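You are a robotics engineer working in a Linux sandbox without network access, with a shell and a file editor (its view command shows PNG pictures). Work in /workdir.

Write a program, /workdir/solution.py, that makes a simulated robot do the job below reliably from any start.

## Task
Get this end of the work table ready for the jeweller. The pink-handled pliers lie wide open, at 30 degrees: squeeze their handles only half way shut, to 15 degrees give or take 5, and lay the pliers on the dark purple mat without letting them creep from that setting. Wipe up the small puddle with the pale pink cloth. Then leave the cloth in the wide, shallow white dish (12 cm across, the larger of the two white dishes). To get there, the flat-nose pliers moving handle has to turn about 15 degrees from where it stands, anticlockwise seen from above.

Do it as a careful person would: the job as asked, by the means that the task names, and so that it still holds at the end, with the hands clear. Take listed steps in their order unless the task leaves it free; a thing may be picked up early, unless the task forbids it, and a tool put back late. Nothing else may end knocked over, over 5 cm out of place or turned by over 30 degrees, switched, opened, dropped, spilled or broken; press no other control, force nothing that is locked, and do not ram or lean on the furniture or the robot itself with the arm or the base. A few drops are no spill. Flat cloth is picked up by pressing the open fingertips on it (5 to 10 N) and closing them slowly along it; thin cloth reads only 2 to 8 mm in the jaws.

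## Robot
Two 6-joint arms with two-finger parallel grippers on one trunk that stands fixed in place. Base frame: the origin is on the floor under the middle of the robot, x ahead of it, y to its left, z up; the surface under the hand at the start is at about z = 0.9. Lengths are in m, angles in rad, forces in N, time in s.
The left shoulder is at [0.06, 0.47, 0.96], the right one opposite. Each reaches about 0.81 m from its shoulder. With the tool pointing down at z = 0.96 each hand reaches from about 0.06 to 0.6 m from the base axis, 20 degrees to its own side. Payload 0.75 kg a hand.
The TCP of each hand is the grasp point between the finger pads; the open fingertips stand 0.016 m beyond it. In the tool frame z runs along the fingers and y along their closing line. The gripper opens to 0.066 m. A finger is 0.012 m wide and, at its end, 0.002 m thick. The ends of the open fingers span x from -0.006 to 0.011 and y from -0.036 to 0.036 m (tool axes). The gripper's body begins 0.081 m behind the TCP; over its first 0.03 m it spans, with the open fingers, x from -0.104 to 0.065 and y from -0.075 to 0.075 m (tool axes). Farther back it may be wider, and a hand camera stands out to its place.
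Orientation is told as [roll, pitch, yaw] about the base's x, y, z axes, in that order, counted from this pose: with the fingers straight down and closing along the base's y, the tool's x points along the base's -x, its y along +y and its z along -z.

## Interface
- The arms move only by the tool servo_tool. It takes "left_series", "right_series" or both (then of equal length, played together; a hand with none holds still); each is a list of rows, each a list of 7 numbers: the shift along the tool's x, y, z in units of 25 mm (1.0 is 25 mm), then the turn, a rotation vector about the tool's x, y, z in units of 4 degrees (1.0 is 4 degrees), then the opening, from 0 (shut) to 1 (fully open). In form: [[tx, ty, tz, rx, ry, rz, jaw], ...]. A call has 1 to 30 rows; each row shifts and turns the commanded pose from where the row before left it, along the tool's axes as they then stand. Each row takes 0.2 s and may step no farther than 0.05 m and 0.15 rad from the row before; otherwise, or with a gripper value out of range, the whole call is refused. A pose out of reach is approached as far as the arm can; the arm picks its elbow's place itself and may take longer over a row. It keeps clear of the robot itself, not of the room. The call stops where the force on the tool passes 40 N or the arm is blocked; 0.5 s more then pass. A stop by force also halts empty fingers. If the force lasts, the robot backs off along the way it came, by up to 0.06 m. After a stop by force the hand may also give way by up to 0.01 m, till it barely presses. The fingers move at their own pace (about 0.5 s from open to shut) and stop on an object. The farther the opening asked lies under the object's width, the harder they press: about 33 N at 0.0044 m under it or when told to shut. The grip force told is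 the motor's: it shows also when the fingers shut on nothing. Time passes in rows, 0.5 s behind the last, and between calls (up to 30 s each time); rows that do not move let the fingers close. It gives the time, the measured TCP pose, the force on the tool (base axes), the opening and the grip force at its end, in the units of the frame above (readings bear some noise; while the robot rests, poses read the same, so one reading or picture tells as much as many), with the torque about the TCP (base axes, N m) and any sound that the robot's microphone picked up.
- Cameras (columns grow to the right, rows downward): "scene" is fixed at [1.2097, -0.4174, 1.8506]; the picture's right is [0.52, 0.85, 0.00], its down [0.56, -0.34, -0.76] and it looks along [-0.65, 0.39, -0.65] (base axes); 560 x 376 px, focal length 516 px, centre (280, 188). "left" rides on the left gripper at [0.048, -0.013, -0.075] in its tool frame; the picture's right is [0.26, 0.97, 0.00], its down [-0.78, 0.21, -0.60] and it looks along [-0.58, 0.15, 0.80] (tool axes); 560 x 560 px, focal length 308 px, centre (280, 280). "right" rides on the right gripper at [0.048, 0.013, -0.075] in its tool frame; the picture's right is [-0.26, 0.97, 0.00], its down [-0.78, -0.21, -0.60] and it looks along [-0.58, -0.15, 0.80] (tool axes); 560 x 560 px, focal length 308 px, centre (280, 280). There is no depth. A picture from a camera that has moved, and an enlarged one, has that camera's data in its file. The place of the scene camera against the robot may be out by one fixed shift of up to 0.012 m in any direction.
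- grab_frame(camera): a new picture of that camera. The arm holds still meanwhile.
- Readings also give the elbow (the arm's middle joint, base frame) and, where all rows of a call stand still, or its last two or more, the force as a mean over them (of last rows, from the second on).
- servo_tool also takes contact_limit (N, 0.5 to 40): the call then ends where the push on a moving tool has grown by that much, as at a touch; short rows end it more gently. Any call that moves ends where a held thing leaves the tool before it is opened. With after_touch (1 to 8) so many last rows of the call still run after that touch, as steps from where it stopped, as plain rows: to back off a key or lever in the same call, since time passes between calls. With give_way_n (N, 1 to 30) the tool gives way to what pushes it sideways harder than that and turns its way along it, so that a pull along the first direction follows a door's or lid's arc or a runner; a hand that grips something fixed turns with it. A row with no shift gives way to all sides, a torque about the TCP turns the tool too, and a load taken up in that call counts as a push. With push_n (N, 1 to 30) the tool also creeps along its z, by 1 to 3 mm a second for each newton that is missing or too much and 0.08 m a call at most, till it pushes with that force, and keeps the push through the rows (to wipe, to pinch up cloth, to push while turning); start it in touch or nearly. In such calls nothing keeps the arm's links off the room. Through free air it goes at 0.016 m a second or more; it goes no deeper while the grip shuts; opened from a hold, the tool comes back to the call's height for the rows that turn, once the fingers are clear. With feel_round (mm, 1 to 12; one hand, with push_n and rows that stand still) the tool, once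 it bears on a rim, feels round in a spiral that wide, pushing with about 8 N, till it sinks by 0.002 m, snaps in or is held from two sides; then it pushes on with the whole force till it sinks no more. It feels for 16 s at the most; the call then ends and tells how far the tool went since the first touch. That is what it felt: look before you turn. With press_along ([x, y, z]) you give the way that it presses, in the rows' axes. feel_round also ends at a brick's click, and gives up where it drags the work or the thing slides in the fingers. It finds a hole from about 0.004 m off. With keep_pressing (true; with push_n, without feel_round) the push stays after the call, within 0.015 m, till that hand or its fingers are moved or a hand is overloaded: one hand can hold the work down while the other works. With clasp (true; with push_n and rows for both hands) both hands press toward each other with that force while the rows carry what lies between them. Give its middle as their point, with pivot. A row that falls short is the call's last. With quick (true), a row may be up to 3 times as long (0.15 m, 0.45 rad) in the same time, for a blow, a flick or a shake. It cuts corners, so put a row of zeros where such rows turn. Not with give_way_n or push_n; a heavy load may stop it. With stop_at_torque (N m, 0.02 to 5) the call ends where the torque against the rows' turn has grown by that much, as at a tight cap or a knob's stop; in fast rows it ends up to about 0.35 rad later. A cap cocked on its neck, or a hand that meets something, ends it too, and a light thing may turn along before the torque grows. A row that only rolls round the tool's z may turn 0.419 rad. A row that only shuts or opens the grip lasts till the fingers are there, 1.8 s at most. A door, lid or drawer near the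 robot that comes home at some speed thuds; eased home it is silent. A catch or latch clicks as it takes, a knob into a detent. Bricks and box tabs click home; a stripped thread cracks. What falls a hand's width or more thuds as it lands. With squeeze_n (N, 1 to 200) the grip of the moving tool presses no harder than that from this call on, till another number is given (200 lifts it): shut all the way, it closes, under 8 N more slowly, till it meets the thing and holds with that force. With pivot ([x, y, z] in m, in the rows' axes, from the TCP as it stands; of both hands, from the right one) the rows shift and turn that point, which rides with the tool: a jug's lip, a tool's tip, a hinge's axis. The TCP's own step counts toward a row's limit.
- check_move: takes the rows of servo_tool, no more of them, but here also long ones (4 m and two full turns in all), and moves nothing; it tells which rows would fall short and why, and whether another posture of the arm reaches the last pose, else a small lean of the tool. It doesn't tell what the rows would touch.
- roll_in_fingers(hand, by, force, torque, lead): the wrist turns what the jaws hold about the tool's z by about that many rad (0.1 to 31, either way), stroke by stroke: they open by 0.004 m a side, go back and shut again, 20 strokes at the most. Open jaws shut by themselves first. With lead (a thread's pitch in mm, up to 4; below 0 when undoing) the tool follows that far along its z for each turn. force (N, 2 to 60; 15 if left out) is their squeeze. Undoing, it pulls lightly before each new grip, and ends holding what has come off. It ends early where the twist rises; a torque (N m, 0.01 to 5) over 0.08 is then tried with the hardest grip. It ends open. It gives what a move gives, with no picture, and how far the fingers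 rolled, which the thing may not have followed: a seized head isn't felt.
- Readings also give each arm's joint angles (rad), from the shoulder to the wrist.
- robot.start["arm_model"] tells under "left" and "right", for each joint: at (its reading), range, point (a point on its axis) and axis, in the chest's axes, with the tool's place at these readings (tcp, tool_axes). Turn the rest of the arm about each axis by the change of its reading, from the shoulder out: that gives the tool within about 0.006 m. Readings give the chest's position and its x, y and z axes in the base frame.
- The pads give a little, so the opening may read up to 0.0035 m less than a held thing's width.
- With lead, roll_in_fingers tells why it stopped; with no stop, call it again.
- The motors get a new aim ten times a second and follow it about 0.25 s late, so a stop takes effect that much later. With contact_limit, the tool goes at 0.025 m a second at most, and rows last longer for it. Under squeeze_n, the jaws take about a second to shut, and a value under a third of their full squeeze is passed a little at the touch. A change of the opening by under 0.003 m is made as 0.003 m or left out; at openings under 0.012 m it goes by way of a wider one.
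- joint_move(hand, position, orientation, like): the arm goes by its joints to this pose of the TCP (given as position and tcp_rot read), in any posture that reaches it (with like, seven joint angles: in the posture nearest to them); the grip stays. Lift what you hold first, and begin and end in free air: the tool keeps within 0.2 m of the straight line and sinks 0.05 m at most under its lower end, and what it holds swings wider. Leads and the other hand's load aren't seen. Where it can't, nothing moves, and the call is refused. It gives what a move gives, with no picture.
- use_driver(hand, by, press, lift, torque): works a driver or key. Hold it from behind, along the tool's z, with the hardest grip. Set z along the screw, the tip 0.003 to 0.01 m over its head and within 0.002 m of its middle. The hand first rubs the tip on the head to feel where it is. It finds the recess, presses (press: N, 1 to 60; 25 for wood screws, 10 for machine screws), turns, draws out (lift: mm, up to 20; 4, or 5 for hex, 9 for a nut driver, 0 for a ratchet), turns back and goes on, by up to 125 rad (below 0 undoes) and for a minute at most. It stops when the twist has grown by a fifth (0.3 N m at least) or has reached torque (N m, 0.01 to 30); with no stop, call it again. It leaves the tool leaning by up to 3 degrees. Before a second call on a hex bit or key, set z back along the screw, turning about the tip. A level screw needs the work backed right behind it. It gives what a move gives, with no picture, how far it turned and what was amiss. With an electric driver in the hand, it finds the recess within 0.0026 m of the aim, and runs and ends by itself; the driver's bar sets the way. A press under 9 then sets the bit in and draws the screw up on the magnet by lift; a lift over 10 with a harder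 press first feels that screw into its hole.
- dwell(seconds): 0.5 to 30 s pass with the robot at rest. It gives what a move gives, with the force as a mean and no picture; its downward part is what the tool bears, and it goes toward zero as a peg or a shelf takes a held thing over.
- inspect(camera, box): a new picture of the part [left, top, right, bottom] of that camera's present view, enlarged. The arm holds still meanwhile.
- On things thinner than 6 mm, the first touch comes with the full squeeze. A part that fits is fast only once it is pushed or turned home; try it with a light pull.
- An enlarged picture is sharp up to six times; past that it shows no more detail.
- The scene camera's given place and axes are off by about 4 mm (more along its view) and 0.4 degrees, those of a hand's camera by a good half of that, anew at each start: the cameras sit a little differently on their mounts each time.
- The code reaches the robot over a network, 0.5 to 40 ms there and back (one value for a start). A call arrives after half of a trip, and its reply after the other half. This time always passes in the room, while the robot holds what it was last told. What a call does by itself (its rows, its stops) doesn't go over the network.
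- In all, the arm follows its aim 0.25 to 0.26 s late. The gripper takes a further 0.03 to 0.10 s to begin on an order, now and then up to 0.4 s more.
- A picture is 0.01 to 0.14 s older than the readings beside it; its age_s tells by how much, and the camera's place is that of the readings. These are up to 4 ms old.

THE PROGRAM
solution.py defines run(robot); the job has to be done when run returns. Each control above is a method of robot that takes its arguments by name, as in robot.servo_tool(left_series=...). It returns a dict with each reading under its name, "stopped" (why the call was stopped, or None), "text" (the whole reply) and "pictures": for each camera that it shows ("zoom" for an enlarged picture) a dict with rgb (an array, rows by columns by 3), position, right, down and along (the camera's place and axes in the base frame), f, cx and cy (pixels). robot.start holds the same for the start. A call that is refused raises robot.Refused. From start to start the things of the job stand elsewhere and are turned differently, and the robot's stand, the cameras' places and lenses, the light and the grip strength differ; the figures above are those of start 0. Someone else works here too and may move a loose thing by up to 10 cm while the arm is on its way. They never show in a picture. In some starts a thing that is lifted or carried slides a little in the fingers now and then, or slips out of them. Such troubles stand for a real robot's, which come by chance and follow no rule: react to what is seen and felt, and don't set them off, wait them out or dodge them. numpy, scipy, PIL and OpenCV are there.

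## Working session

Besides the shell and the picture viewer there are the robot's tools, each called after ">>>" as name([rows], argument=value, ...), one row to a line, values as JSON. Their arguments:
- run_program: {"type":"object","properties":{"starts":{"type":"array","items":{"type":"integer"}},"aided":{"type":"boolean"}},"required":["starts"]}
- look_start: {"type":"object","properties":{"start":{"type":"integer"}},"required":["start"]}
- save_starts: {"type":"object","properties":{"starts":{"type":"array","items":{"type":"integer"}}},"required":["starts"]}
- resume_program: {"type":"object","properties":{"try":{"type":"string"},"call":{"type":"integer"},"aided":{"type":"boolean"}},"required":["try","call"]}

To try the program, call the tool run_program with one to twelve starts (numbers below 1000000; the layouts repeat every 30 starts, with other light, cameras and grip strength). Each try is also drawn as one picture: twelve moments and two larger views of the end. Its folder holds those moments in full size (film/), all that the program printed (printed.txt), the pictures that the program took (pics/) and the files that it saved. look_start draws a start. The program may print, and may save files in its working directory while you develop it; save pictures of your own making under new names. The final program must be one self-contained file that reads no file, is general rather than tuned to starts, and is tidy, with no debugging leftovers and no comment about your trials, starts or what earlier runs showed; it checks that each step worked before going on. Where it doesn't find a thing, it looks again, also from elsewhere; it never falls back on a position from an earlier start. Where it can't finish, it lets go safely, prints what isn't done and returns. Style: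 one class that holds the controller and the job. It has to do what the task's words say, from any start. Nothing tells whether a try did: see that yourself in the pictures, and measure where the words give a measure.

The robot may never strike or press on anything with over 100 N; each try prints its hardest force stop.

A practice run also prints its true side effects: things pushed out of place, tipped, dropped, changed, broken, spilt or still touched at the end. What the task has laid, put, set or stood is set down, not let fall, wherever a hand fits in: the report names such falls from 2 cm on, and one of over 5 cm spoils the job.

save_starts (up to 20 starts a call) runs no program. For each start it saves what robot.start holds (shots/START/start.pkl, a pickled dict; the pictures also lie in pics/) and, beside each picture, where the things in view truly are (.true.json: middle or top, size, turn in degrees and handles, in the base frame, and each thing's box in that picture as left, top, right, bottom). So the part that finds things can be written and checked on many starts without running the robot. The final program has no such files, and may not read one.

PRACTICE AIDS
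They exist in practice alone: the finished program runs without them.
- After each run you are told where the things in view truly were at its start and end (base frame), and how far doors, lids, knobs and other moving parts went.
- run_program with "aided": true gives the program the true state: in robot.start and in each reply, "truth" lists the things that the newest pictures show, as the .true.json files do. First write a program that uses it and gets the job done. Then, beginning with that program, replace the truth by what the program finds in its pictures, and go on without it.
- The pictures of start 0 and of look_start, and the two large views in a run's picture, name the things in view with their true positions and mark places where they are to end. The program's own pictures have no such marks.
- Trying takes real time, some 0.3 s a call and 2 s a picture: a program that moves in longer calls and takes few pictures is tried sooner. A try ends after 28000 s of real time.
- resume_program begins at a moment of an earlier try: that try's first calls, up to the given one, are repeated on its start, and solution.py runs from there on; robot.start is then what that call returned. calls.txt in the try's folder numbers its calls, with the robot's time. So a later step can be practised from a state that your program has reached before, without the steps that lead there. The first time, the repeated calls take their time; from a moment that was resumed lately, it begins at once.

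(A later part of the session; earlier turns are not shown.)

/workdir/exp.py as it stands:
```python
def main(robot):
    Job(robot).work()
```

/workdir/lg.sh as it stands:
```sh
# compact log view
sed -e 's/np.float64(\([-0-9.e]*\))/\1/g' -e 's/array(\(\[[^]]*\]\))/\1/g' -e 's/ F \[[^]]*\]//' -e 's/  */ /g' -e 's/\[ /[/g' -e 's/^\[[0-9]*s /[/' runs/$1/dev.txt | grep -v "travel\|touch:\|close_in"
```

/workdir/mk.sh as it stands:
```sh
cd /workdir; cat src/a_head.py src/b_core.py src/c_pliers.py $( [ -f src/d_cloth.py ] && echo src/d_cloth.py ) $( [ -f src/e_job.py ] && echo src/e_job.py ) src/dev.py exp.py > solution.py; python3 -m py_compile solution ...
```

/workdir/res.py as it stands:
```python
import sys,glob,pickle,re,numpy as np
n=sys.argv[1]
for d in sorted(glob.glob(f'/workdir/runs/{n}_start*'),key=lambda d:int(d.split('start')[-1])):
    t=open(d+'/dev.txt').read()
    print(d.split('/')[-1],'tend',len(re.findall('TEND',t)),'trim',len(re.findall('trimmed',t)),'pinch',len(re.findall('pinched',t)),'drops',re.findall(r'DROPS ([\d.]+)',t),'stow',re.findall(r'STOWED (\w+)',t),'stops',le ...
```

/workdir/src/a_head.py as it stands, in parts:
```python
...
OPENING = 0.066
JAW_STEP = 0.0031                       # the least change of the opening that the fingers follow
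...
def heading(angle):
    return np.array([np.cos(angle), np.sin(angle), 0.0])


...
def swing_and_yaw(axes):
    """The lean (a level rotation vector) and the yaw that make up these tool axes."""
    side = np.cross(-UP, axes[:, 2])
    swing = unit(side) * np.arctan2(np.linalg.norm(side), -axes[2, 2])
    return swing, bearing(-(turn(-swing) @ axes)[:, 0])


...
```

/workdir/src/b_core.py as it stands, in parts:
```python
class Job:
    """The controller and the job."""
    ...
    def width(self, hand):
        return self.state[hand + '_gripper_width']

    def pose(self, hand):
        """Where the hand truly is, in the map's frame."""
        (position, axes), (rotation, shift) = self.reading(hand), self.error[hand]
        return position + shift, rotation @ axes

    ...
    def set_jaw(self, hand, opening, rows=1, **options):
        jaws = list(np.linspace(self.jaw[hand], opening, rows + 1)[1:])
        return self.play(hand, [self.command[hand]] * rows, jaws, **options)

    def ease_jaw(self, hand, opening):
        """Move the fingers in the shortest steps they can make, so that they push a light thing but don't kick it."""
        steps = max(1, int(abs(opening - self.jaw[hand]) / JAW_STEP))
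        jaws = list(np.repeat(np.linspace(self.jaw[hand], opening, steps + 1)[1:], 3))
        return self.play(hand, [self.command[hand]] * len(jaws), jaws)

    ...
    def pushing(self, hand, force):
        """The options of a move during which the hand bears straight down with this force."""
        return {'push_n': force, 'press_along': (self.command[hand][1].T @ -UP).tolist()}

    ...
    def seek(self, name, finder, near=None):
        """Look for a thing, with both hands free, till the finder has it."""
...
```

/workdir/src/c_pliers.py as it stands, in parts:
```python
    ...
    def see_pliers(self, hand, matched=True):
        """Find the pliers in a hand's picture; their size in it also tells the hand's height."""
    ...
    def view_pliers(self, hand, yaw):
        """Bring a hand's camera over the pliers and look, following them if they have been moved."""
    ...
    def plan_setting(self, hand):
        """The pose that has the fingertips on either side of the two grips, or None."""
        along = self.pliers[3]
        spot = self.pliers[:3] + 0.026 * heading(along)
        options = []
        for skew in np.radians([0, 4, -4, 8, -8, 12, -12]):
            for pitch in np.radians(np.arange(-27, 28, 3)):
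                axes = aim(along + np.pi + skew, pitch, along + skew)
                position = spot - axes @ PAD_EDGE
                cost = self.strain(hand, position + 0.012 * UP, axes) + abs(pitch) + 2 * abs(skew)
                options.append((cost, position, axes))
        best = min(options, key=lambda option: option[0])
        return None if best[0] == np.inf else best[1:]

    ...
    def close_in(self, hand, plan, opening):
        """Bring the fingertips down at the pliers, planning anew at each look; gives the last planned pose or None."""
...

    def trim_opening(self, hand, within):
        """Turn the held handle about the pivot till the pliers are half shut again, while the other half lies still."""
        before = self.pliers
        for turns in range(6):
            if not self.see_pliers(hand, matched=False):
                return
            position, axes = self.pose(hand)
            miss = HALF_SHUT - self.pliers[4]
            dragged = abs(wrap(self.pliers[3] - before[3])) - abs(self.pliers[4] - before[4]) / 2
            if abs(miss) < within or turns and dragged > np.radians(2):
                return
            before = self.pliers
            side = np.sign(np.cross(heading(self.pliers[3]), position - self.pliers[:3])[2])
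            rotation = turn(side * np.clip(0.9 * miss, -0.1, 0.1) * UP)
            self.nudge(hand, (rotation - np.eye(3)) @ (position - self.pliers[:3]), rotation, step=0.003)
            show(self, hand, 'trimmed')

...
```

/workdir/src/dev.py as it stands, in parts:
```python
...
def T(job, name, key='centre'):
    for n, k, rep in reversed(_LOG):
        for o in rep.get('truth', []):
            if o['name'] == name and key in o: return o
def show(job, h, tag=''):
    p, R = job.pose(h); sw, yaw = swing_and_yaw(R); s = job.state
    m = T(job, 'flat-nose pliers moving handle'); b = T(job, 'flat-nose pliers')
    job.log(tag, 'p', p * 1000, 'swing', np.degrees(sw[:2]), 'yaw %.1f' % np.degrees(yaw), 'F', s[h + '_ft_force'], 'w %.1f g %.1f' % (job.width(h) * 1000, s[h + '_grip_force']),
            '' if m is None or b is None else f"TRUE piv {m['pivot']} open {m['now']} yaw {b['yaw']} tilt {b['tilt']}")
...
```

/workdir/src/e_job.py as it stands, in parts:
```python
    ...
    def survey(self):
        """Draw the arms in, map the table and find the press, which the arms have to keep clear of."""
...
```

>>> run_program(starts=[0,12,22,31,2,3], aided=true)

```text
start 0: the program ran to its end; ended at 251 s after 170 calls; force stops 0; side effects: none; picture: runs/020_start0/film.png
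truly, at the start (base frame, m): flat-nose pliers moving handle middle [0.504, -0.031, 0.905], turned to 30.0 degrees (shut 0.0, open 30.0); flat-nose pliers middle [0.483, -0.067, 0.905], turned -37.0 degrees; bead mat top [0.323, -0.19, 0.904], turned 123.0 degrees; polishing cloth middle [0.388, 0.106, 0.901], its own corners [[0.461, 0.185, 0.902], [0.314, 0.179, 0.902], [0.316, 0.032, 0.901], [0.463, 0.039, 0.901]], 100% lying open; drip dish top [0.627, 0.277, 0.904], turned -106.0 degrees; bead mat middle [0.323, -0.19, 0.902], turned 123.0 degrees; plain ring middle [0.42, 0.23, 0.903], turned 180.0 degrees; plain ring middle [0.47, 0.23, 0.903], turned 180.0 degrees; ring reducing press ram middle [0.47, 0.41, 1.037], slid to -0.0 (shut 0.0, open 0.046); ring reducing press lever middle [0.5, 0.384, 1.203], turned to -0.0 degrees (shut 0.0, open 65.0); drip dish middle [0.627, 0.277, 0.911], turned -106.0 degrees
truly, at the end (base frame, m): flat-nose pliers moving handle middle [0.325, -0.166, 0.909], turned to 15.1 degrees (shut 0.0, open 30.0); flat-nose pliers middle [0.309, -0.197, 0.909], turned -47.0 degrees; bead mat top [0.319, -0.194, 0.904], turned 125.0 degrees; polishing cloth middle [0.632, 0.269, 0.924], its own corners [[0.623, 0.293, 0.905], [0.583, 0.235, 0.926], [0.641, 0.241, 0.905], [0.672, 0.275, 0.907]], 25% lying open; drip dish top [0.627, 0.277, 0.904], turned -106.0 degrees; ring reducing press ram middle [0.47, 0.41, 1.037], slid to -0.0 (shut 0.0, open 0.046); ring reducing press lever middle [0.5, 0.384, 1.203], turned to -0.0 degrees (shut 0.0, open 65.0); plain ring middle [0.42, 0.23, 0.903], turned 180.0 degrees; bead mat middle [0.319, -0.194, 0.902], turned 125.0 degrees; bead sorting tray middle [0.605, 0.48, 0.91],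 turned 180.0 degrees; plain ring middle [0.47, 0.23, 0.903], turned 180.0 degrees
truly, parts that move: flat-nose pliers moving handle turns from 0 (shut) to 30 (open) degrees: 30 at the start, 7.8 to 30 on the way, 15.1 at the end; ring reducing press ram slides from 0 (shut) to 46 (open) mm: -0 at the start, -0 to -0 on the way, -0 at the end; ring reducing press lever turns from 0 (shut) to 65 (open) degrees: -0 at the start, -0 to -0 on the way, -0 at the end; composing table clasps drawer slides from 0 (shut) to 668 (open) mm: 0 at the start, 0 to 0 on the way, 0 at the end; composing table chains drawer slides from 0 (shut) to 668 (open) mm: 0 at the start, 0 to 0 on the way, 0 at the end; hot foil press power switch turns from -26 (shut) to 26 (open) degrees: -26 at the start, -26 to -26 on the way, -26 at the end
Done: the pliers lie half shut on the mat, the table is dry and the cloth is in the dish.

start 12: the program ran to its end; ended at 314 s after 185 calls; force stops 0; side effects: none; picture: runs/020_start12/film.png
truly, at the start (base frame, m): flat-nose pliers moving handle middle [0.513, -0.186, 0.905], turned to 30.0 degrees (shut 0.0, open 30.0); flat-nose pliers middle [0.484, -0.156, 0.905], turned -143.0 degrees; bead mat top [0.311, -0.238, 0.904], turned 164.0 degrees; polishing cloth middle [0.388, 0.006, 0.901], its own corners [[0.461, 0.085, 0.902], [0.314, 0.079, 0.902], [0.316, -0.068, 0.901], [0.463, -0.061, 0.901]], 100% lying open; drip dish top [0.592, 0.173, 0.904], turned -165.0 degrees; bead mat middle [0.311, -0.238, 0.902], turned 164.0 degrees; plain ring middle [0.42, 0.13, 0.903], turned 180.0 degrees; plain ring middle [0.47, 0.13, 0.903], turned 180.0 degrees; ring reducing press lever middle [0.5, 0.284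, 1.203], turned to -0.0 degrees (shut 0.0, open 65.0); drip dish middle [0.592, 0.173, 0.911], turned -165.0 degrees; glass bead middle [0.571, 0.323, 0.909], turned 161.0 degrees; glass bead middle [0.589, 0.321, 0.909], turned 176.0 degrees
truly, at the end (base frame, m): flat-nose pliers moving handle middle [0.317, -0.261, 0.909], turned to 16.6 degrees (shut 0.0, open 30.0); flat-nose pliers middle [0.308, -0.227, 0.909], turned 176.0 degrees; bead mat top [0.31, -0.239, 0.904], turned 164.0 degrees; polishing cloth middle [0.596, 0.17, 0.919], its own corners [[0.596, 0.178, 0.905], [0.571, 0.137, 0.918], [0.601, 0.129, 0.906], [0.607, 0.166, 0.907]], 25% lying open; drip dish top [0.592, 0.173, 0.904], turned -165.0 degrees; ring reducing press ram middle [0.47, 0.31, 1.037], slid to -0.0 (shut 0.0, open 0.046); bead mat middle [0.31, -0.239, 0.902], turned 164.0 degrees; ring reducing press lever middle [0.5, 0.284, 1.203], turned to -0.0 degrees (shut 0.0, open 65.0); glass bead middle [0.57, 0.455, 0.909], turned -175.0 degrees; glass bead middle [0.571, 0.438, 0.909], turned 175.0 degrees; glass bead middle [0.57, 0.421, 0.909], turned -161.0 degrees; glass bead middle [0.57, 0.396, 0.909], turned -177.0 degrees; glass bead middle [0.589, 0.454, 0.909], turned 163.0 degrees; glass bead middle [0.571, 0.38, 0.909], turned -161.0 degrees; glass bead middle [0.59, 0.437, 0.909], turned 166.0 degrees; glass bead middle [0.589, 0.421, 0.909], turned -163.0 degrees
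truly, parts that move: flat-nose pliers moving handle turns from 0 (shut) to 30 (open) degrees: 30 at the start, 16.4 to 30 on the way, 16.6 at the end; ring reducing press lever turns from 0 (shut) to 65 (open) degrees: -0 at the start, -0 to -0 on the way, -0 at the end; ring reducing press ram slides from 0 (shut) to 46 (open) mm: -0 at the start, -0 to -0 on the way, -0 at the end; composing table clasps drawer slides from 0 (shut) to 668 (open) mm: 0 at the start, 0 to 0 on the way, 0 at the end; composing table chains drawer slides from 0 (shut) to 668 (open) mm: 0 at the start, 0 to 0 on the way, 0 at the end
Done: the pliers lie half shut on the mat, the table is dry and the cloth is in the dish.

start 22: the program ran to its end; ended at 227 s after 150 calls; force stops 0; side effects: none; picture: runs/020_start22/film.png
truly, at the start (base frame, m): flat-nose pliers moving handle middle [0.508, -0.044, 0.905], turned to 30.0 degrees (shut 0.0, open 30.0); flat-nose pliers middle [0.472, -0.064, 0.905], turned -68.0 degrees; bead mat top [0.337, -0.174, 0.904], turned -9.0 degrees; polishing cloth middle [0.388, 0.107, 0.901], its own corners [[0.461, 0.185, 0.902], [0.314, 0.179, 0.902], [0.316, 0.032, 0.901], [0.463, 0.039, 0.901]], 100% lying open; drip dish top [0.6, 0.26, 0.904], turned -59.0 degrees; plain ring middle [0.42, 0.23, 0.903], turned -180.0 degrees; plain ring middle [0.47, 0.23, 0.903], turned -180.0 degrees; bead mat middle [0.337, -0.174, 0.902], turned -9.0 degrees; ring reducing press ram middle [0.47, 0.41, 1.037], slid to -0.0 (shut 0.0, open 0.046); ring reducing press lever middle [0.5, 0.384, 1.203], turned to -0.0 degrees (shut 0.0, open 65.0); drip dish middle [0.6, 0.26, 0.911], turned -59.0 degrees
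truly, at the end (base frame, m): flat-nose pliers moving handle middle [0.319, -0.156, 0.909], turned to 15.9 degrees (shut 0.0, open 30.0); flat-nose pliers middle [0.332, -0.189, 0.909], turned 2.0 degrees; bead mat top [0.333, -0.178, 0.904], turned -8.0 degrees; polishing cloth middle [0.598, 0.255, 0.926], its own corners [[0.624, 0.262, 0.905], [0.525, 0.253, 0.917], [0.615, 0.242, 0.905], [0.637, 0.265, 0.905]], 24% lying open; drip dish top [0.6, 0.26, 0.904], turned -59.0 degrees; ring reducing press lever middle [0.5, 0.384, 1.203], turned to -0.0 degrees (shut 0.0, open 65.0); bead sorting tray middle [0.605, 0.48, 0.91], turned 180.0 degrees; bead mat middle [0.333, -0.178, 0.902], turned -8.0 degrees; drip dish middle [0.6, 0.26, 0.911], turned -59.0 degrees
truly, parts that move: flat-nose pliers moving handle turns from 0 (shut) to 30 (open) degrees: 30 at the start, 15.7 to 30 on the way, 15.9 at the end; ring reducing press ram slides from 0 (shut) to 46 (open) mm: -0 at the start, -0 to -0 on the way, -0 at the end; ring reducing press lever turns from 0 (shut) to 65 (open) degrees: -0 at the start, -0 to -0 on the way, -0 at the end
Done: the pliers lie half shut on the mat, the table is dry and the cloth is in the dish.

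start 31: the program ran to its end; ended at 246 s after 152 calls; force stops 0; side effects: none; picture: runs/020_start31/film.png
truly, at the start (base frame, m): flat-nose pliers moving handle middle [0.57, -0.167, 0.905], turned to 30.0 degrees (shut 0.0, open 30.0); flat-nose pliers middle [0.534, -0.147, 0.905], turned -126.0 degrees; bead mat top [0.389, -0.212, 0.904], turned 10.0 degrees; polishing cloth middle [0.438, 0.006, 0.901], its own corners [[0.511, 0.085, 0.902], [0.364, 0.079, 0.902], [0.366, -0.068, 0.901], [0.513, -0.061, 0.901]], 100% lying open; drip dish top [0.607, 0.149, 0.904], turned 177.0 degrees; plain ring middle [0.47, 0.13, 0.903], turned 180.0 degrees; plain ring middle [0.52, 0.13, 0.903], turned 180.0 degrees; bead mat middle [0.389, -0.212, 0.902], turned 10.0 degrees; ring reducing press ram middle [0.52, 0.31, 1.037], slid to -0.0 (shut 0.0, open 0.046); drip dish middle [0.607, 0.149, 0.911], turned 177.0 degrees
truly, at the end (base frame, m): flat-nose pliers moving handle middle [0.408, -0.229, 0.909], turned to 18.2 degrees (shut 0.0, open 30.0); flat-nose pliers middle [0.386, -0.2, 0.909], turned -160.0 degrees; bead mat top [0.388, -0.215, 0.904], turned 10.0 degrees; polishing cloth middle [0.623, 0.144, 0.921], its own corners [[0.589, 0.136, 0.905], [0.608, 0.146, 0.914], [0.647, 0.114, 0.921], [0.651, 0.145, 0.907]], 26% lying open; ring reducing press ram middle [0.52, 0.31, 1.037], slid to -0.0 (shut 0.0, open 0.046); bead mat middle [0.388, -0.215, 0.902], turned 10.0 degrees
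truly, parts that move: flat-nose pliers moving handle turns from 0 (shut) to 30 (open) degrees: 30 at the start, 15.1 to 30 on the way, 18.2 at the end; ring reducing press ram slides from 0 (shut) to 46 (open) mm: -0 at the start, -0 to -0 on the way, -0 at the end; ring reducing press lever turns from 0 (shut) to 65 (open) degrees: -0 at the start, -0 to -0 on the way, -0 at the end
Done: the pliers lie half shut on the mat, the table is dry and the cloth is in the dish.

start 2: the program ran to its end; ended at 217 s after 142 calls; force stops 0; side effects: none; picture: runs/020_start2/film.png
truly, at the start (base frame, m): flat-nose pliers moving handle middle [0.537, -0.062, 0.905], turned to 30.0 degrees (shut 0.0, open 30.0); flat-nose pliers middle [0.497, -0.075, 0.905], turned -78.0 degrees; bead mat top [0.307, -0.158, 0.904], turned 128.0 degrees; polishing cloth middle [0.388, 0.106, 0.901], its own corners [[0.461, 0.185, 0.902], [0.314, 0.179, 0.902], [0.316, 0.032, 0.901], [0.463, 0.039, 0.901]], 100% lying open; drip dish top [0.593, 0.232, 0.904], turned -1.0 degrees; bead mat middle [0.307, -0.158, 0.902], turned 128.0 degrees; plain ring middle [0.42, 0.23, 0.903], turned 180.0 degrees; plain ring middle [0.47, 0.23, 0.903], turned 180.0 degrees; ring reducing press ram middle [0.47, 0.41, 1.037], slid to -0.0 (shut 0.0, open 0.046); drip dish middle [0.593, 0.232, 0.911], turned -1.0 degrees; ring reducing press lever middle [0.5, 0.384, 1.203], turned to -0.0 degrees (shut 0.0, open 65.0)
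truly, at the end (base frame, m): flat-nose pliers moving handle middle [0.312, -0.129, 0.909], turned to 17.5 degrees (shut 0.0, open 30.0); flat-nose pliers middle [0.298, -0.162, 0.909], turned -40.0 degrees; bead mat top [0.307, -0.158, 0.904], turned 128.0 degrees; polishing cloth middle [0.591, 0.225, 0.922], its own corners [[0.585, 0.252, 0.905], [0.526, 0.2, 0.911], [0.619, 0.215, 0.905], [0.639, 0.224, 0.907]], 26% lying open; drip dish top [0.593, 0.232, 0.904], turned -1.0 degrees; ring reducing press ram middle [0.47, 0.41, 1.037], slid to -0.0 (shut 0.0, open 0.046); ring reducing press lever middle [0.5, 0.384, 1.203], turned to -0.0 degrees (shut 0.0, open 65.0); plain ring middle [0.42, 0.23, 0.903], turned 180.0 degrees; bead sorting tray middle [0.605, 0.48, 0.91], turned 180.0 degrees; plain ring middle [0.47, 0.23, 0.903], turned 180.0 degrees; bead mat middle [0.307, -0.158, 0.902], turned 128.0 degrees
truly, parts that move: flat-nose pliers moving handle turns from 0 (shut) to 30 (open) degrees: 30 at the start, 15.1 to 30 on the way, 17.5 at the end; ring reducing press ram slides from 0 (shut) to 46 (open) mm: -0 at the start, -0 to -0 on the way, -0 at the end; ring reducing press lever turns from 0 (shut) to 65 (open) degrees: -0 at the start, -0 to -0 on the way, -0 at the end; composing table clasps drawer slides from 0 (shut) to 668 (open) mm: 0 at the start, 0 to 0 on the way, 0 at the end
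Done: the pliers lie half shut on the mat, the table is dry and the cloth is in the dish.

start 3: the program ran to its end; ended at 319 s after 225 calls; force stops 0; side effects: none; picture: runs/020_start3/film.png
truly, at the start (base frame, m): flat-nose pliers moving handle middle [0.529, -0.133, 0.905], turned to 30.0 degrees (shut 0.0, open 30.0); flat-nose pliers middle [0.495, -0.156, 0.905], turned -62.0 degrees; bead mat top [0.325, -0.293, 0.904], turned 174.0 degrees; polishing cloth middle [0.388, 0.007, 0.901], its own corners [[0.461, 0.085, 0.902], [0.314, 0.079, 0.902], [0.316, -0.068, 0.901], [0.463, -0.061, 0.901]], 100% lying open; drip dish top [0.581, 0.148, 0.904], turned 158.0 degrees; plain ring middle [0.42, 0.13, 0.903], turned -180.0 degrees; bead mat middle [0.325, -0.293, 0.902], turned 174.0 degrees; plain ring middle [0.47, 0.13, 0.903], turned -180.0 degrees; ring reducing press ram middle [0.47, 0.31, 1.037], slid to -0.0 (shut 0.0, open 0.046); ring reducing press lever middle [0.5, 0.284, 1.203], turned to -0.0 degrees (shut 0.0, open 65.0); drip dish middle [0.581, 0.148, 0.911], turned 158.0 degrees; glass bead middle [0.571, 0.323, 0.909], turned 161.0 degrees; glass bead middle [0.57, 0.339, 0.909], turned -178.0 degrees; glass bead middle [0.589, 0.322, 0.909], turned 176.0 degrees; glass bead middle [0.59, 0.338, 0.909], turned 156.0 degrees; glass bead middle [0.571, 0.364, 0.909], turned 157.0 degrees
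truly, at the end (base frame, m): flat-nose pliers moving handle middle [0.313, -0.273, 0.909], turned to 17.3 degrees (shut 0.0, open 30.0); flat-nose pliers middle [0.323, -0.308, 0.909], turned -2.0 degrees; bead mat top [0.322, -0.295, 0.904], turned 174.0 degrees; polishing cloth middle [0.581, 0.137, 0.917], its own corners [[0.563, 0.148, 0.905], [0.563, 0.119, 0.907], [0.583, 0.112, 0.905], [0.605, 0.132, 0.912]], 30% lying open; drip dish top [0.581, 0.148, 0.904], turned 158.0 degrees; ring reducing press ram middle [0.47, 0.31, 1.037], slid to -0.0 (shut 0.0, open 0.046); bead mat middle [0.322, -0.295, 0.902], turned 174.0 degrees; ring reducing press lever middle [0.5, 0.284, 1.203], turned to -0.0 degrees (shut 0.0, open 65.0); glass bead middle [0.57, 0.381, 0.909], turned -161.0 degrees; glass bead middle [0.571, 0.364, 0.909], turned 157.0 degrees; glass bead middle [0.57, 0.339, 0.909], turned -178.0 degrees; glass bead middle [0.571, 0.323, 0.909], turned 161.0 degrees; bead sorting tray middle [0.605, 0.38, 0.91], turned 180.0 degrees; glass bead middle [0.59, 0.338, 0.909], turned 156.0 degrees; glass bead middle [0.589, 0.322, 0.909], turned 176.0 degrees
truly, parts that move: flat-nose pliers moving handle turns from 0 (shut) to 30 (open) degrees: 30 at the start, 16.3 to 30 on the way, 17.3 at the end; ring reducing press ram slides from 0 (shut) to 46 (open) mm: -0 at the start, -0 to -0 on the way, -0 at the end; ring reducing press lever turns from 0 (shut) to 65 (open) degrees: -0 at the start, -0 to -0 on the way, -0 at the end
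Done: the pliers lie half shut on the mat, the table is dry and the cloth is in the dish.
```

```bash
cd /workdir && python3 res.py 020; sh lg.sh 020_start0 | grep -v "glide\|  pliers\| pliers (\|along\|look\|mat \[" | sed 's/swing \[[^]]*\]//' | cut -c1-170 | sed -n 1,60p
```

```text
020_start0 tend 4 trim 3 pinch 1 drops ['0.0'] stow ['True'] stops 3 looks 0.67 0.65 0.66 0.66 0.66 0.72 0.78
020_start2 tend 3 trim 6 pinch 1 drops ['0.0'] stow ['True'] stops 1 looks 0.77 0.68 0.7 0.7 0.8
020_start3 tend 5 trim 2 pinch 2 drops ['0.0'] stow ['True'] stops 1 looks 0.76 0.73 0.74 0.76 0.76 0.75 0.75 0.72 0.82 0.71
020_start12 tend 3 trim 1 pinch 3 drops ['1.24', '0.0'] stow ['True'] stops 0 looks 0.62 0.67 0.66 0.52! 0.75 0.68 0.59 0.65
020_start22 tend 3 trim 2 pinch 1 drops ['0.0'] stow ['True'] stops 1 looks 0.84 0.74 0.84 0.83 0.84 0.81 0.87
020_start31 tend 3 trim 0 pinch 2 drops ['0.0'] stow ['True'] stops 0 looks 0.7 0.46! 0.78 0.79 0.78 0.76 0.83 0.61
[#9] press [456.2 421.9 900. ]
[#9] CKPT tend_pliers call 8
[#11] TEND False 16.5 False
[#29] landed True p [486.7 -58.7 915.4]  yaw -64.8 w 65.7 g 0.0 TRUE piv [0.508, -0.074, 0.905] open 29.5 yaw -37.0 tilt 0
[#31] squeezed p [486. -58.6 916. ]  yaw -64.5 w 62.7 g 0.0 TRUE piv [0.509, -0.074, 0.905] open 29.1 yaw -38.0 tilt 0
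[#33] squeezed p [486.1 -58.6 916.1]  yaw -64.4 w 59.7 g 0.2 TRUE piv [0.509, -0.073, 0.905] open 28.1 yaw -38.0 tilt 0
[#35] squeezed p [486.2 -58.5 916.2]  yaw -64.4 w 57.0 g 0.5 TRUE piv [0.509, -0.073, 0.905] open 27.0 yaw -39.0 tilt 0
[#37] squeezed p [486.3 -58.4 916.3]  yaw -64.6 w 54.0 g 0.8 TRUE piv [0.51, -0.073, 0.905] open 25.8 yaw -40.0 tilt 0
[#39] squeezed p [486.2 -58.1 916.3]  yaw -64.5 w 50.9 g 0.1 TRUE piv [0.511, -0.072, 0.905] open 24.6 yaw -41.0 tilt 0
[#41] squeezed p [486.2 -58. 916.4]  yaw -64.5 w 48.3 g 0.2 TRUE piv [0.511, -0.072, 0.905] open 21.8 yaw -43.0 tilt 0
[#43] squeezed p [486.5 -58.2 916. ]  yaw -64.6 w 44.5 g 0.0 TRUE piv [0.51, -0.074, 0.905] open 8.8 yaw -49.0 tilt 0
[#50] TEND True -6.8 False
[#65] landed True p [456.8 -46.7 917.5]  yaw -35.8 w 33.4 g 1.7 TRUE piv [0.51, -0.074, 0.905] open 8.8 yaw -49.0 tilt 0
 STOP 65 servo_tool stopped in row 18 (right hand): the held thing left the tool; the commanded pose is now the measured one
[#66] eased p [457.5 -47. 916.4]  yaw -35.8 w 13.3 g 31.6 TRUE piv [0.51, -0.073, 0.906] open 7.8 yaw -49.0 tilt 8
[#67] gripped p [457.5 -47. 916.4]  yaw -35.8 w 13.3 g 31.1 TRUE piv [0.51, -0.073, 0.906] open 7.8 yaw -49.0 tilt 8
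[#69] trimmed p [460.7 -48.7 912.6]  yaw -31.9 w 13.3 g 31.5 TRUE piv [0.511, -0.07, 0.906] open 8.3 yaw -45.0 tilt 8
 STOP 70 servo_tool stopped in row 5 (right hand): the held thing left the tool; the commanded pose is now the measured one
[#71] lifted p [458.8 -50.5 939.7]  yaw -31.6 w 0.0 g 25.9 TRUE piv [0.509, -0.069, 0.905] open 9.6 yaw -45.0 tilt 0
[#72] open p [458.4 -50.1 937.5]  yaw -31.6 w 31.2 g 0.1 TRUE piv [0.509, -0.069, 0.905] open 9.6 yaw -45.0 tilt 0
[#77] TEND True -5.6 False
[#100] landed True p [454.9 -41.9 916.7]  yaw -31.2 w 33.4 g 2.2 TRUE piv [0.509, -0.069, 0.905] open 9.6 yaw -45.0 tilt 0
 STOP 100 servo_tool stopped in row 18 (right hand): the held thing left the tool; the commanded pose is now the measured one
[#101] eased p [454.8 -43. 916.1]  yaw -31.2 w 13.3 g 33.2 TRUE piv [0.51, -0.068, 0.905] open 9.9 yaw -44.0 tilt 3
[#102] gripped p [454.8 -43. 916.1]  yaw -31.2 w 13.3 g 33.5 TRUE piv [0.51, -0.068, 0.905] open 9.9 yaw -44.0 tilt 3
[#104] trimmed p [455.9 -44.3 914.5]  yaw -28.0 w 13.3 g 33.0 TRUE piv [0.51, -0.066, 0.905] open 9.9 yaw -41.0 tilt 4
[#107] lifted p [451.5 -49.2 952.3]  yaw -28.1 w 13.3 g 33.2 TRUE piv [0.506, -0.071, 0.943] open 9.9 yaw -41.0 tilt 3
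[#119] set p [282.2 -178.6 919.7]  yaw -39.1 w 13.3 g 33.0 TRUE piv [0.335, -0.208, 0.91] open 9.5 yaw -52.0 tilt 7
[#121] trimmed p [286. -181.5 914.5]  yaw -35.2 w 13.3 g 32.9 TRUE piv [0.336, -0.205, 0.91] open 14.6 yaw -49.0 tilt 7
[#123] open p [286.7 -180.1 915.4]  yaw -35.0 w 30.8 g 0.1 TRUE piv [0.334, -0.207, 0.909] open 15.1 yaw -48.0 tilt 0
[#130] TEND True -0.4 True
[#130] CKPT dry_table call 129
[#135] puddle [478.3 30.4 900. ] 23.52 dish [617.8 283.5 904. ] room [328. 0. 900.]
[#135] wipe costs {'left': 0.3522806808735089, 'right': 0.6283185307179586}
[#136] cloth ([374.4, 114.6, 900. ], 1.0, 0) TRUE [0.388, 0.106, 0.901] None
[#140] cloth ([374.6, 114.7, 900. ], 0.89, 0) TRUE [0.388, 0.106, 0.901] None
[#142] overlap 0.97 TRUE [0.388, 0.106, 0.901] None
[#142] hover p [374. 113.6 950.4]  yaw -48.6 w 66.1 g 0.1 TRUE piv [0.333, -0.208, 0.909] open 15.1 yaw -47.0 tilt 0
[#146] pinched p [377.2 113.4 918.6]  yaw -48.5 w 2.3 g 6.3 TRUE piv [0.333, -0.208, 0.909] open 15.1 yaw -47.0 tilt 0
[#147] lifted p [376.6 113.8 1028.7]  yaw -48.3 w 2.3 g 5.7 TRUE piv [0.333, -0.208, 0.909] open 15.1 yaw -47.0 tilt 0
[#152] wipe start p [414.4 81.9 923.5]  yaw -46.5 w 2.3 g 6.5 TRUE piv [0.333, -0.208, 0.909] open 15.1 yaw -47.0 tilt 0
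[#154] wipe end p [454.5 51.6 921.3]  yaw -46.4 w 2.3 g 6.8 TRUE piv [0.333, -0.208, 0.909] open 15.1 yaw -47.0 tilt 0
[#159] DROPS 0.0 
[#159] CKPT stow_cloth call 158
[#162] dish [617.2 283.7 904. ] TRUE [0.627, 0.277, 0.904]
[#164] lowered p [609.6 280.4 962.2]  yaw 12.3 w 2.3 g 6.1 TRUE piv [0.333, -0.208, 0.909] open 15.1 yaw -47.0 tilt 0
[#169] dish [617.2 283.7 904. ] TRUE [0.627, 0.277, 0.904]
[#169] STOWED True TRUE [0.632, 0.269, 0.924] None
[#169] CKPT check_pliers call 168
[#171] CHECK [319.4 -202.2 909. 125.4 15.6] True TRUE [0.333, -0.208, 0.909] open 15.1 yaw -47.0 tilt 0
```

```bash
cd /workdir && sh lg.sh 020_start3 | grep -v "glide\|  pliers\| pliers (\|along\|mat \[\|squeezed" | sed 's/swing \[[^]]*\]//' | cut -c1-150
```

```text
[#9] press [460.1 311.7 900. ]
[#9] CKPT tend_pliers call 8
[#11] TEND False 16.6 False
[#15] look right 0.76 True error [-2.1 1.4 -1.4] [-15.8 -5.2 -0.5]
[#23] landed True p [494. -156.2 915.6]  yaw -77.4 w 65.9 g 0.1 TRUE piv [0.514, -0.173, 0.905] open 30.0 yaw -62.0 tilt 0
[#48] look right 0.73 True error [-2.4 1.5 -1.2] [-15. -5.2 -2.4]
[#48] TEND True 0.8 False
[#52] look right 0.74 True error [-2.1 1. -1.1] [-16.2 -4.6 -1.7]
[#61] landed True p [468.8 -138.4 915.2]  yaw -54.7 w 33.8 g 1.9 TRUE piv [0.516, -0.174, 0.905] open 16.3 yaw -68.0 tilt 0
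[#62] eased p [466.2 -140.1 914.7]  yaw -54.6 w 15.7 g 4.6 TRUE piv [0.516, -0.174, 0.905] open 17.2 yaw -67.0 tilt 0
[#63] gripped p [466.4 -139.9 914.8]  yaw -54.6 w 13.5 g 25.2 TRUE piv [0.516, -0.174, 0.905] open 17.3 yaw -67.0 tilt 0
 STOP 66 servo_tool stopped in row 1 (right hand): the held thing left the tool; the commanded pose is now the measured one
[#67] lifted p [463.9 -140.7 943. ]  yaw -54.5 w 0.0 g 19.5 TRUE piv [0.509, -0.175, 0.905] open 21.6 yaw -69.0 tilt 0
[#68] open p [463.6 -140.8 942.5]  yaw -54.5 w 31.1 g 0.1 TRUE piv [0.509, -0.175, 0.905] open 21.6 yaw -69.0 tilt 0
[#73] look right 0.76 True error [-2.2 1.2 -1.1] [-16. -4.9 -1.7]
[#73] TEND True 6.3 False
[#77] look right 0.76 True error [-2.1 1.5 -1.2] [-15.2 -4.9 -1.4]
[#85] landed True p [489.8 -157.3 916.3]  yaw -80.0 w 65.9 g 0.0 TRUE piv [0.509, -0.175, 0.905] open 21.6 yaw -69.0 tilt 0
[#118] look right 0.75 True error [-2.4 1.7 -1.4] [-15.2 -5.2 -1.7]
[#118] TEND True 1.3 False
[#122] look right 0.75 True error [-2.2 1.1 -1.2] [-16.2 -4.6 -2. ]
[#132] landed True p [463.8 -137.4 915.4]  yaw -58.0 w 33.2 g 0.8 TRUE piv [0.508, -0.176, 0.905] open 16.7 yaw -71.0 tilt 0
[#133] eased p [461.1 -139.2 914.9]  yaw -58.0 w 15.9 g 4.8 TRUE piv [0.508, -0.176, 0.905] open 16.8 yaw -71.0 tilt 0
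[#134] gripped p [461.9 -138.4 915.2]  yaw -58.1 w 13.5 g 25.3 TRUE piv [0.509, -0.175, 0.905] open 17.4 yaw -70.0 tilt 0
[#138] lifted p [460.1 -139.8 949.3]  yaw -57.8 w 13.5 g 24.5 TRUE piv [0.507, -0.177, 0.939] open 17.4 yaw -70.0 tilt 1
[#152] set p [287. -312.3 920. ]  yaw 14.6 w 13.5 g 25.0 TRUE piv [0.348, -0.295, 0.91] open 17.4 yaw 3.0 tilt 2
[#154] trimmed p [287.9 -311.9 918.9]  yaw 12.5 w 13.5 g 25.1 TRUE piv [0.349, -0.296, 0.909] open 17.4 yaw 1.0 tilt 1
[#156] trimmed p [287.5 -311.6 919.1]  yaw 10.4 w 13.5 g 25.4 TRUE piv [0.35, -0.298, 0.909] open 17.4 yaw -1.0 tilt 1
[#158] open p [284.4 -303.7 919.7]  yaw 9.8 w 30.2 g 0.1 TRUE piv [0.348, -0.297, 0.909] open 17.3 yaw -2.0 tilt 0
[#163] look right 0.72 True error [-0.3 3.9 0.5] [-12.8 -13. 3.5]
[#165] TEND True 2.9 True
[#165] CKPT dry_table call 164
[#170] puddle [485.2 -69.9 900. ] 28.080000000000002 dish [569.9 148.7 904. ] room [326. 0. 900.]
[#170] wipe costs {'left': 0.7430042415522754, 'right': 0.2792526803190927}
[#171] cloth ([372.7, 6.5, 900. ], 1.0, 0) TRUE [0.388, 0.007, 0.901] None
[#175] look right 0.82 True error [-1.8 1. -1.6] [-10.8 -8.1 0.4]
[#175] cloth ([372.8, 6.8, 900. ], 0.87, 0) TRUE [0.388, 0.007, 0.901] None
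[#177] overlap 0.96 TRUE [0.388, 0.007, 0.901] None
[#177] hover p [366.6 3. 936.4]  yaw 57.1 w 65.9 g 0.0 TRUE piv [0.347, -0.299, 0.909] open 17.3 yaw -2.0 tilt 0
[#181] pinched p [369.5 6. 921.5]  yaw 56.8 w 4.1 g 5.9 TRUE piv [0.347, -0.299, 0.909] open 17.3 yaw -2.0 tilt 0
[#182] lifted p [367.4 5. 1021.8]  yaw 57.0 w 3.8 g 5.5 TRUE piv [0.347, -0.299, 0.909] open 17.3 yaw -2.0 tilt 0
[#185] wipe start p [418.6 -31.8 922.6]  yaw 43.4 w 3.8 g 6.1 TRUE piv [0.347, -0.299, 0.909] open 17.3 yaw -2.0 tilt 0
[#187] wipe end p [472.5 -64.9 922. ]  yaw 42.7 w 3.8 g 5.4 TRUE piv [0.347, -0.299, 0.909] open 17.3 yaw -2.0 tilt 0
[#194] lowered p [323.9 -2.8 947.2]  yaw 60.7 w 3.8 g 5.4 TRUE piv [0.347, -0.299, 0.909] open 17.3 yaw -2.0 tilt 0
[#199] DROPS 0.0 
[#199] CKPT stow_cloth call 198
[#200] cloth ([330.3, 6.7, 900. ], 0.95, 37) TRUE [0.339, 0.0, 0.914] None
[#204] look left 0.71 True error [2.3 -2.5 -2.5] [-7.7 3.9 -7.2]
[#204] cloth ([320.9, 4.4, 900. ], 0.93, 37) TRUE [0.339, 0.0, 0.914] None
[#207] overlap 0.71 TRUE [0.339, 0.0, 0.914] None
[#207] hover p [317.9 6.6 980.7]  yaw -60.7 w 65.9 g 0.0 TRUE piv [0.347, -0.299, 0.909] open 17.3 yaw -2.0 tilt 0
[#212] pinched p [325.1 6. 912.5]  yaw -60.5 w 4.6 g 19.5 TRUE piv [0.347, -0.299, 0.909] open 17.3 yaw -2.0 tilt 0
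[#213] lifted p [322.3 5.1 1040.1]  yaw -60.9 w 4.3 g 19.3 TRUE piv [0.347, -0.299, 0.909] open 17.3 yaw -2.0 tilt 0
[#218] dish [569.9 148.7 904. ] TRUE [0.581, 0.148, 0.904]
[#219] lowered p [562.6 149.7 965.4]  yaw -1.7 w 4.3 g 19.4 TRUE piv [0.347, -0.299, 0.909] open 17.3 yaw -2.0 tilt 0
[#224] dish [569.9 148.7 904. ] TRUE [0.581, 0.148, 0.904]
[#224] STOWED True TRUE [0.581, 0.137, 0.917] None
[#224] CKPT check_pliers call 223
[#226] CHECK [330.7 -299.8 909. 170. 17.8] True TRUE [0.347, -0.299, 0.909] open 17.3 yaw -2.0 tilt 0
```

```bash
cd /workdir && sed -n '/^def main/,$p' runs/017_start4/solution.py | head -50; cat runs/017_start4/dev.txt | cut -c1-200 | head -50; cat runs/017_start4/printed.txt | head -40
```

```text
def main(robot):
    j = Job(robot); h = 'right'
    def t(w, rows=1, **k):
        t0 = j.state['time_s']; w0 = j.width(h); j.set_jaw(h, w / 1000, rows=rows, **k)
        j.log(k, rows, f"{w0*1000:.1f} -> {w}: {j.width(h)*1000:.2f} in {j.state['time_s']-t0:.2f}s g {j.state[h+'_grip_force']}")
    for n in (200, 7, 4, 2, 1):
        t(66, squeeze_n=200); t(50, squeeze_n=n); t(43, squeeze_n=n); t(41.5, squeeze_n=n); t(20, squeeze_n=n); t(0, squeeze_n=n)
    t(66, squeeze_n=200)
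    for w in (60, 59, 58, 57, 56, 55, 53, 51, 49, 46.5, 44, 41, 38): t(w)
    t(66); t(50, rows=16); t(43, rows=14); t(41.5, rows=3)
    j.log(j.state['text'])
[1s #2] {'squeeze_n': 200} 1 66.0 -> 66: 66.00 in 0.80s g 0.1
[2s #3] {'squeeze_n': 200} 1 66.0 -> 50: 50.00 in 0.90s g 0.2
[3s #4] {'squeeze_n': 200} 1 50.0 -> 43: 43.00 in 0.90s g 0.1
[3s #5] {'squeeze_n': 200} 1 43.0 -> 41.5: 43.00 in 0.70s g 0.0
[4s #6] {'squeeze_n': 200} 1 43.0 -> 20: 20.00 in 0.90s g 0.1
[5s #7] {'squeeze_n': 200} 1 20.0 -> 0: 0.00 in 1.00s g 25.4
[6s #8] {'squeeze_n': 200} 1 0.0 -> 66: 66.00 in 1.10s g 0.0
[8s #9] {'squeeze_n': 7} 1 66.0 -> 50: 51.20 in 1.50s g 0.0
[9s #10] {'squeeze_n': 7} 1 51.2 -> 43: 42.20 in 1.00s g 0.1
[10s #11] {'squeeze_n': 7} 1 42.2 -> 41.5: 42.00 in 0.70s g 0.1
[12s #12] {'squeeze_n': 7} 1 42.0 -> 20: 21.20 in 2.10s g 0.1
[13s #13] {'squeeze_n': 7} 1 21.2 -> 0: 0.00 in 1.70s g 4.2
[14s #14] {'squeeze_n': 200} 1 0.0 -> 66: 66.00 in 1.10s g 0.0
[16s #15] {'squeeze_n': 4} 1 66.0 -> 50: 51.20 in 1.60s g 0.1
[17s #16] {'squeeze_n': 4} 1 51.2 -> 43: 44.00 in 1.10s g 0.1
[18s #17] {'squeeze_n': 4} 1 44.0 -> 41.5: 40.00 in 0.70s g 0.1
[20s #18] {'squeeze_n': 4} 1 40.0 -> 20: 21.20 in 1.90s g 0.0
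[21s #19] {'squeeze_n': 4} 1 21.2 -> 0: 0.00 in 1.70s g 4.6
[22s #20] {'squeeze_n': 200} 1 0.0 -> 66: 66.00 in 1.10s g 0.0
[24s #21] {'squeeze_n': 2} 1 66.0 -> 50: 51.20 in 1.50s g 0.1
[25s #22] {'squeeze_n': 2} 1 51.2 -> 43: 44.00 in 1.10s g 0.0
[26s #23] {'squeeze_n': 2} 1 44.0 -> 41.5: 40.00 in 1.30s g 0.0
[28s #24] {'squeeze_n': 2} 1 40.0 -> 20: 19.20 in 1.90s g 0.1
[30s #25] {'squeeze_n': 2} 1 19.2 -> 0: 0.40 in 1.50s g 0.0
[31s #26] {'squeeze_n': 200} 1 0.4 -> 66: 66.00 in 1.10s g 0.1
[32s #27] {'squeeze_n': 1} 1 66.0 -> 50: 48.00 in 1.50s g 0.0
[33s #28] {'squeeze_n': 1} 1 48.0 -> 43: 41.00 in 0.70s g 0.0
[34s #29] {'squeeze_n': 1} 1 41.0 -> 41.5: 41.00 in 0.80s g 0.1
[36s #30] {'squeeze_n': 1} 1 41.0 -> 20: 19.20 in 1.90s g 0.1
[37s #31] {'squeeze_n': 1} 1 19.2 -> 0: 0.20 in 1.50s g 0.1
[38s #32] {'squeeze_n': 200} 1 0.2 -> 66: 65.60 in 1.10s g 0.0
[39s #33] {} 1 65.6 -> 60: 59.60 in 0.90s g 0.0
[40s #34] {} 1 59.6 -> 59: 59.60 in 0.70s g 0.1
[41s #35] {} 1 59.6 -> 58: 59.60 in 0.70s g 0.1
[42s #36] {} 1 59.6 -> 57: 56.80 in 1.30s g 0.1
[43s #37] {} 1 56.8 -> 56: 56.80 in 0.70s g 0.1
[43s #38] {} 1 56.8 -> 55: 56.80 in 0.70s g 0.1
[45s #39] {} 1 56.8 -> 53: 52.80 in 1.20s g 0.1
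[45s #40] {} 1 52.8 -> 51: 52.80 in 0.70s g 0.1
[47s #41] {} 1 52.8 -> 49: 48.80 in 1.30s g 0.1
[48s #42] {} 1 48.8 -> 46.5: 45.60 in 1.20s g 0.1
[48s #43] {} 1 45.6 -> 44: 45.60 in 0.70s g 0.0
[49s #44] {} 1 45.6 -> 41: 40.80 in 0.90s g 0.0
[51s #45] {} 1 40.8 -> 38: 37.60 in 1.20s g 0.1
[52s #46] {} 1 37.6 -> 66: 65.60 in 0.90s g 0.1
[55s #47] {} 16 65.6 -> 50: 51.60 in 3.80s g 0.0
[59s #48] {} 14 51.6 -> 43: 42.80 in 3.30s g 0.1
[60s #49] {} 3 42.8 -> 41.5: 42.80 in 1.10s g 0.1
[60s #49] time_s: 59.7
left_position: [0.2894, 0.019, 1.0715]
```

```bash
cd /workdir && for r in runs/018_start* runs/019_start* runs/020_start*; do echo -n "$(basename $r): "; grep "landed True.* w 6[0-9]\|squeezed" $r/dev.txt | sed -E 's/.*(landed|squeezed).*swing \[ *([-0-9.]+) +([-0-9.]+) *\].* w ([0-9.]+) .*open ([0-9.]+) .*/\1 \2,\3 \4:\5/' | awk '{if($1=="landed") printf "\n   [%s] %s ",$2,$3; else printf "%s ",$3}'; echo; done
```

```text
018_start15: 
   [17.5,-4.7] 65.1:30.0 63.0:30.0 60.5:30.0 58.4:30.0 56.0:29.6 54.2:28.7 52.2:28.2 50.4:25.7 48.3:23.8 46.5:19.4 44.4:18.3 42.7:16.0 
018_start4: 
   [0.2,-0.7] 66.0:13.7 
019_start0: 
   [24.7,11.9] 66.1:30.0 63.5:29.5 60.8:28.7 58.1:27.7 55.5:26.9 52.4:24.0 49.8:16.5 
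019_start11: 
   [9.8,-0.1] 66.0:30.0 62.9:30.0 60.1:30.0 57.3:30.0 54.9:29.4 52.1:25.5 49.0:21.1 46.2:16.6 45.0:15.2 
019_start12: 
   [0.,0.] 66.0:30.0 63.2:30.0 60.3:30.0 57.5:29.7 54.9:28.6 52.5:27.4 49.9:26.2 47.6:22.5 45.0:18.7 42.9:15.8 
019_start39: 
   [9.5,-8.5] 66.0:30.0 64.0:30.0 61.2:30.0 59.2:30.0 56.2:29.5 54.2:28.5 51.8:25.9 49.2:21.8 47.2:18.6 46.2:16.7 45.2:16.3 
020_start0: 
   [25.,11.5] 65.7:29.5 62.7:29.1 59.7:28.1 57.0:27.0 54.0:25.8 50.9:24.6 48.3:21.8 44.5:8.8 
020_start12: 
   [0.2,-0.3] 66.0:30.0 63.2:30.0 60.3:30.0 57.5:29.7 54.9:27.9 52.5:26.6 49.9:25.6 47.6:23.0 45.0:18.7 42.9:16.8 
020_start2: 
   [21.9,-1.7] 66.0:30.0 63.1:30.0 60.4:29.9 57.5:29.0 54.7:28.2 52.2:26.0 49.3:22.0 46.4:18.0 44.2:15.1 
020_start22: 
   [21.8,2.2] 66.0:30.0 64.5:30.0 62.8:30.0 61.2:30.0 59.7:30.0 58.0:30.0 55.8:29.4 53.7:25.6 51.7:24.0 49.8:19.7 47.5:17.6 46.0:15.7 
020_start3: 
   [0.3,0.] 65.9:30.0 62.9:30.0 60.5:30.0 58.3:30.0 56.2:30.0 54.0:30.0 51.8:27.3 49.4:23.5 47.3:19.9 45.1:16.3 
   [0.1,0.1] 65.9:21.6 64.3:21.6 62.9:21.6 61.6:21.6 59.4:21.6 57.8:21.6 55.9:21.6 54.8:21.6 53.2:21.6 51.3:21.6 49.4:21.6 48.1:21.0 46.2:20.2 44.3:16.8 
020_start31: 
   [6.4,-7.2] 65.8:30.0 62.6:30.0 59.7:30.0 56.8:28.9 54.8:28.2 52.5:27.1 50.2:23.7 47.8:15.1 
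```

```bash
cd /workdir && python3 - <<'EOF'
def sub(path, old, new, n=1):
    t=open(path).read(); assert t.count(old)>=1,(path,old); assert n!=1 or t.count(old)==1,(path,old,t.count(old)); open(path,'w').write(t.replace(old,new))
C='src/c_pliers.py'
sub(C,'''        """The pose that has the fingertips on either side of the two grips, or None."""
        along = self.pliers[3]
        spot = self.pliers[:3] + 0.026 * heading(along)
''','''        """The pose that has the fingertips outside the two grips or, if these are shut too far, between them; or None."""
        along = self.pliers[3]
        spot = self.pliers[:3] + (0.026 if self.pliers[4] > HALF_SHUT else 0.06) * heading(along)
''')
sub(C,'''    def trim_opening(self''','''    def spread_pliers(self, hand):
        """Open handles that have gone too far shut, from between them."""
        if self.close_in(hand, self.plan_setting, 0.024) is None:
            return
        for _ in range(14):
            if not self.see_pliers(hand, matched=False) or self.pliers[4] > HALF_SHUT - np.radians(1):
                break
            self.set_jaw(hand, self.width(hand) + JAW_STEP + 0.0001)
            show(self, hand, 'spread')
        self.set_jaw(hand, 0.024)

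    def trim_opening(self''')
open('exp.py','w').write('''def main(robot):
    global HALF_SHUT
    j = Job(robot); h = 'right'
    j.survey()
    j.mat = j.seek('mat', find_mat); j.pliers = j.seek('pliers', find_pliers)['pose']
    def op(): return T(j, 'flat-nose pliers moving handle')['now']
    for variant in 'ACDEACDE':
        HALF_SHUT = np.radians(15)
        if j.close_in(h, j.plan_setting, OPENING) is None:
            j.log('VAR fail'); continue
        j.set_jaw(h, 0.058)
        seq = []
        for _ in range(16):
            if op() < 15: break
            w = j.width(h) - 0.0032
            if variant == 'A': j.set_jaw(h, w)
            if variant == 'C': j.set_jaw(h, w, rows=2, **j.pushing(h, 10))
            if variant == 'D': j.set_jaw(h, w, squeeze_n=3)
            if variant == 'E': j.set_jaw(h, j.width(h) - 0.0018)
            seq.append(f'{j.width(h)*1000:.1f}:{op()}')
        j.log('VAR', variant, np.degrees(swing_and_yaw(j.pose(h)[1])[0][:2]), *seq)
        j.set_jaw(h, j.jaw[h], squeeze_n=200)
        j.ease_jaw(h, OPENING)
        j.view_pliers(h, swing_and_yaw(j.pose(h)[1])[1])
        HALF_SHUT = np.radians(26)
        j.spread_pliers(h)
        j.view_pliers(h, swing_and_yaw(j.pose(h)[1])[1])
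''')
EOF
sh mk.sh
```

```text
(no output)
```

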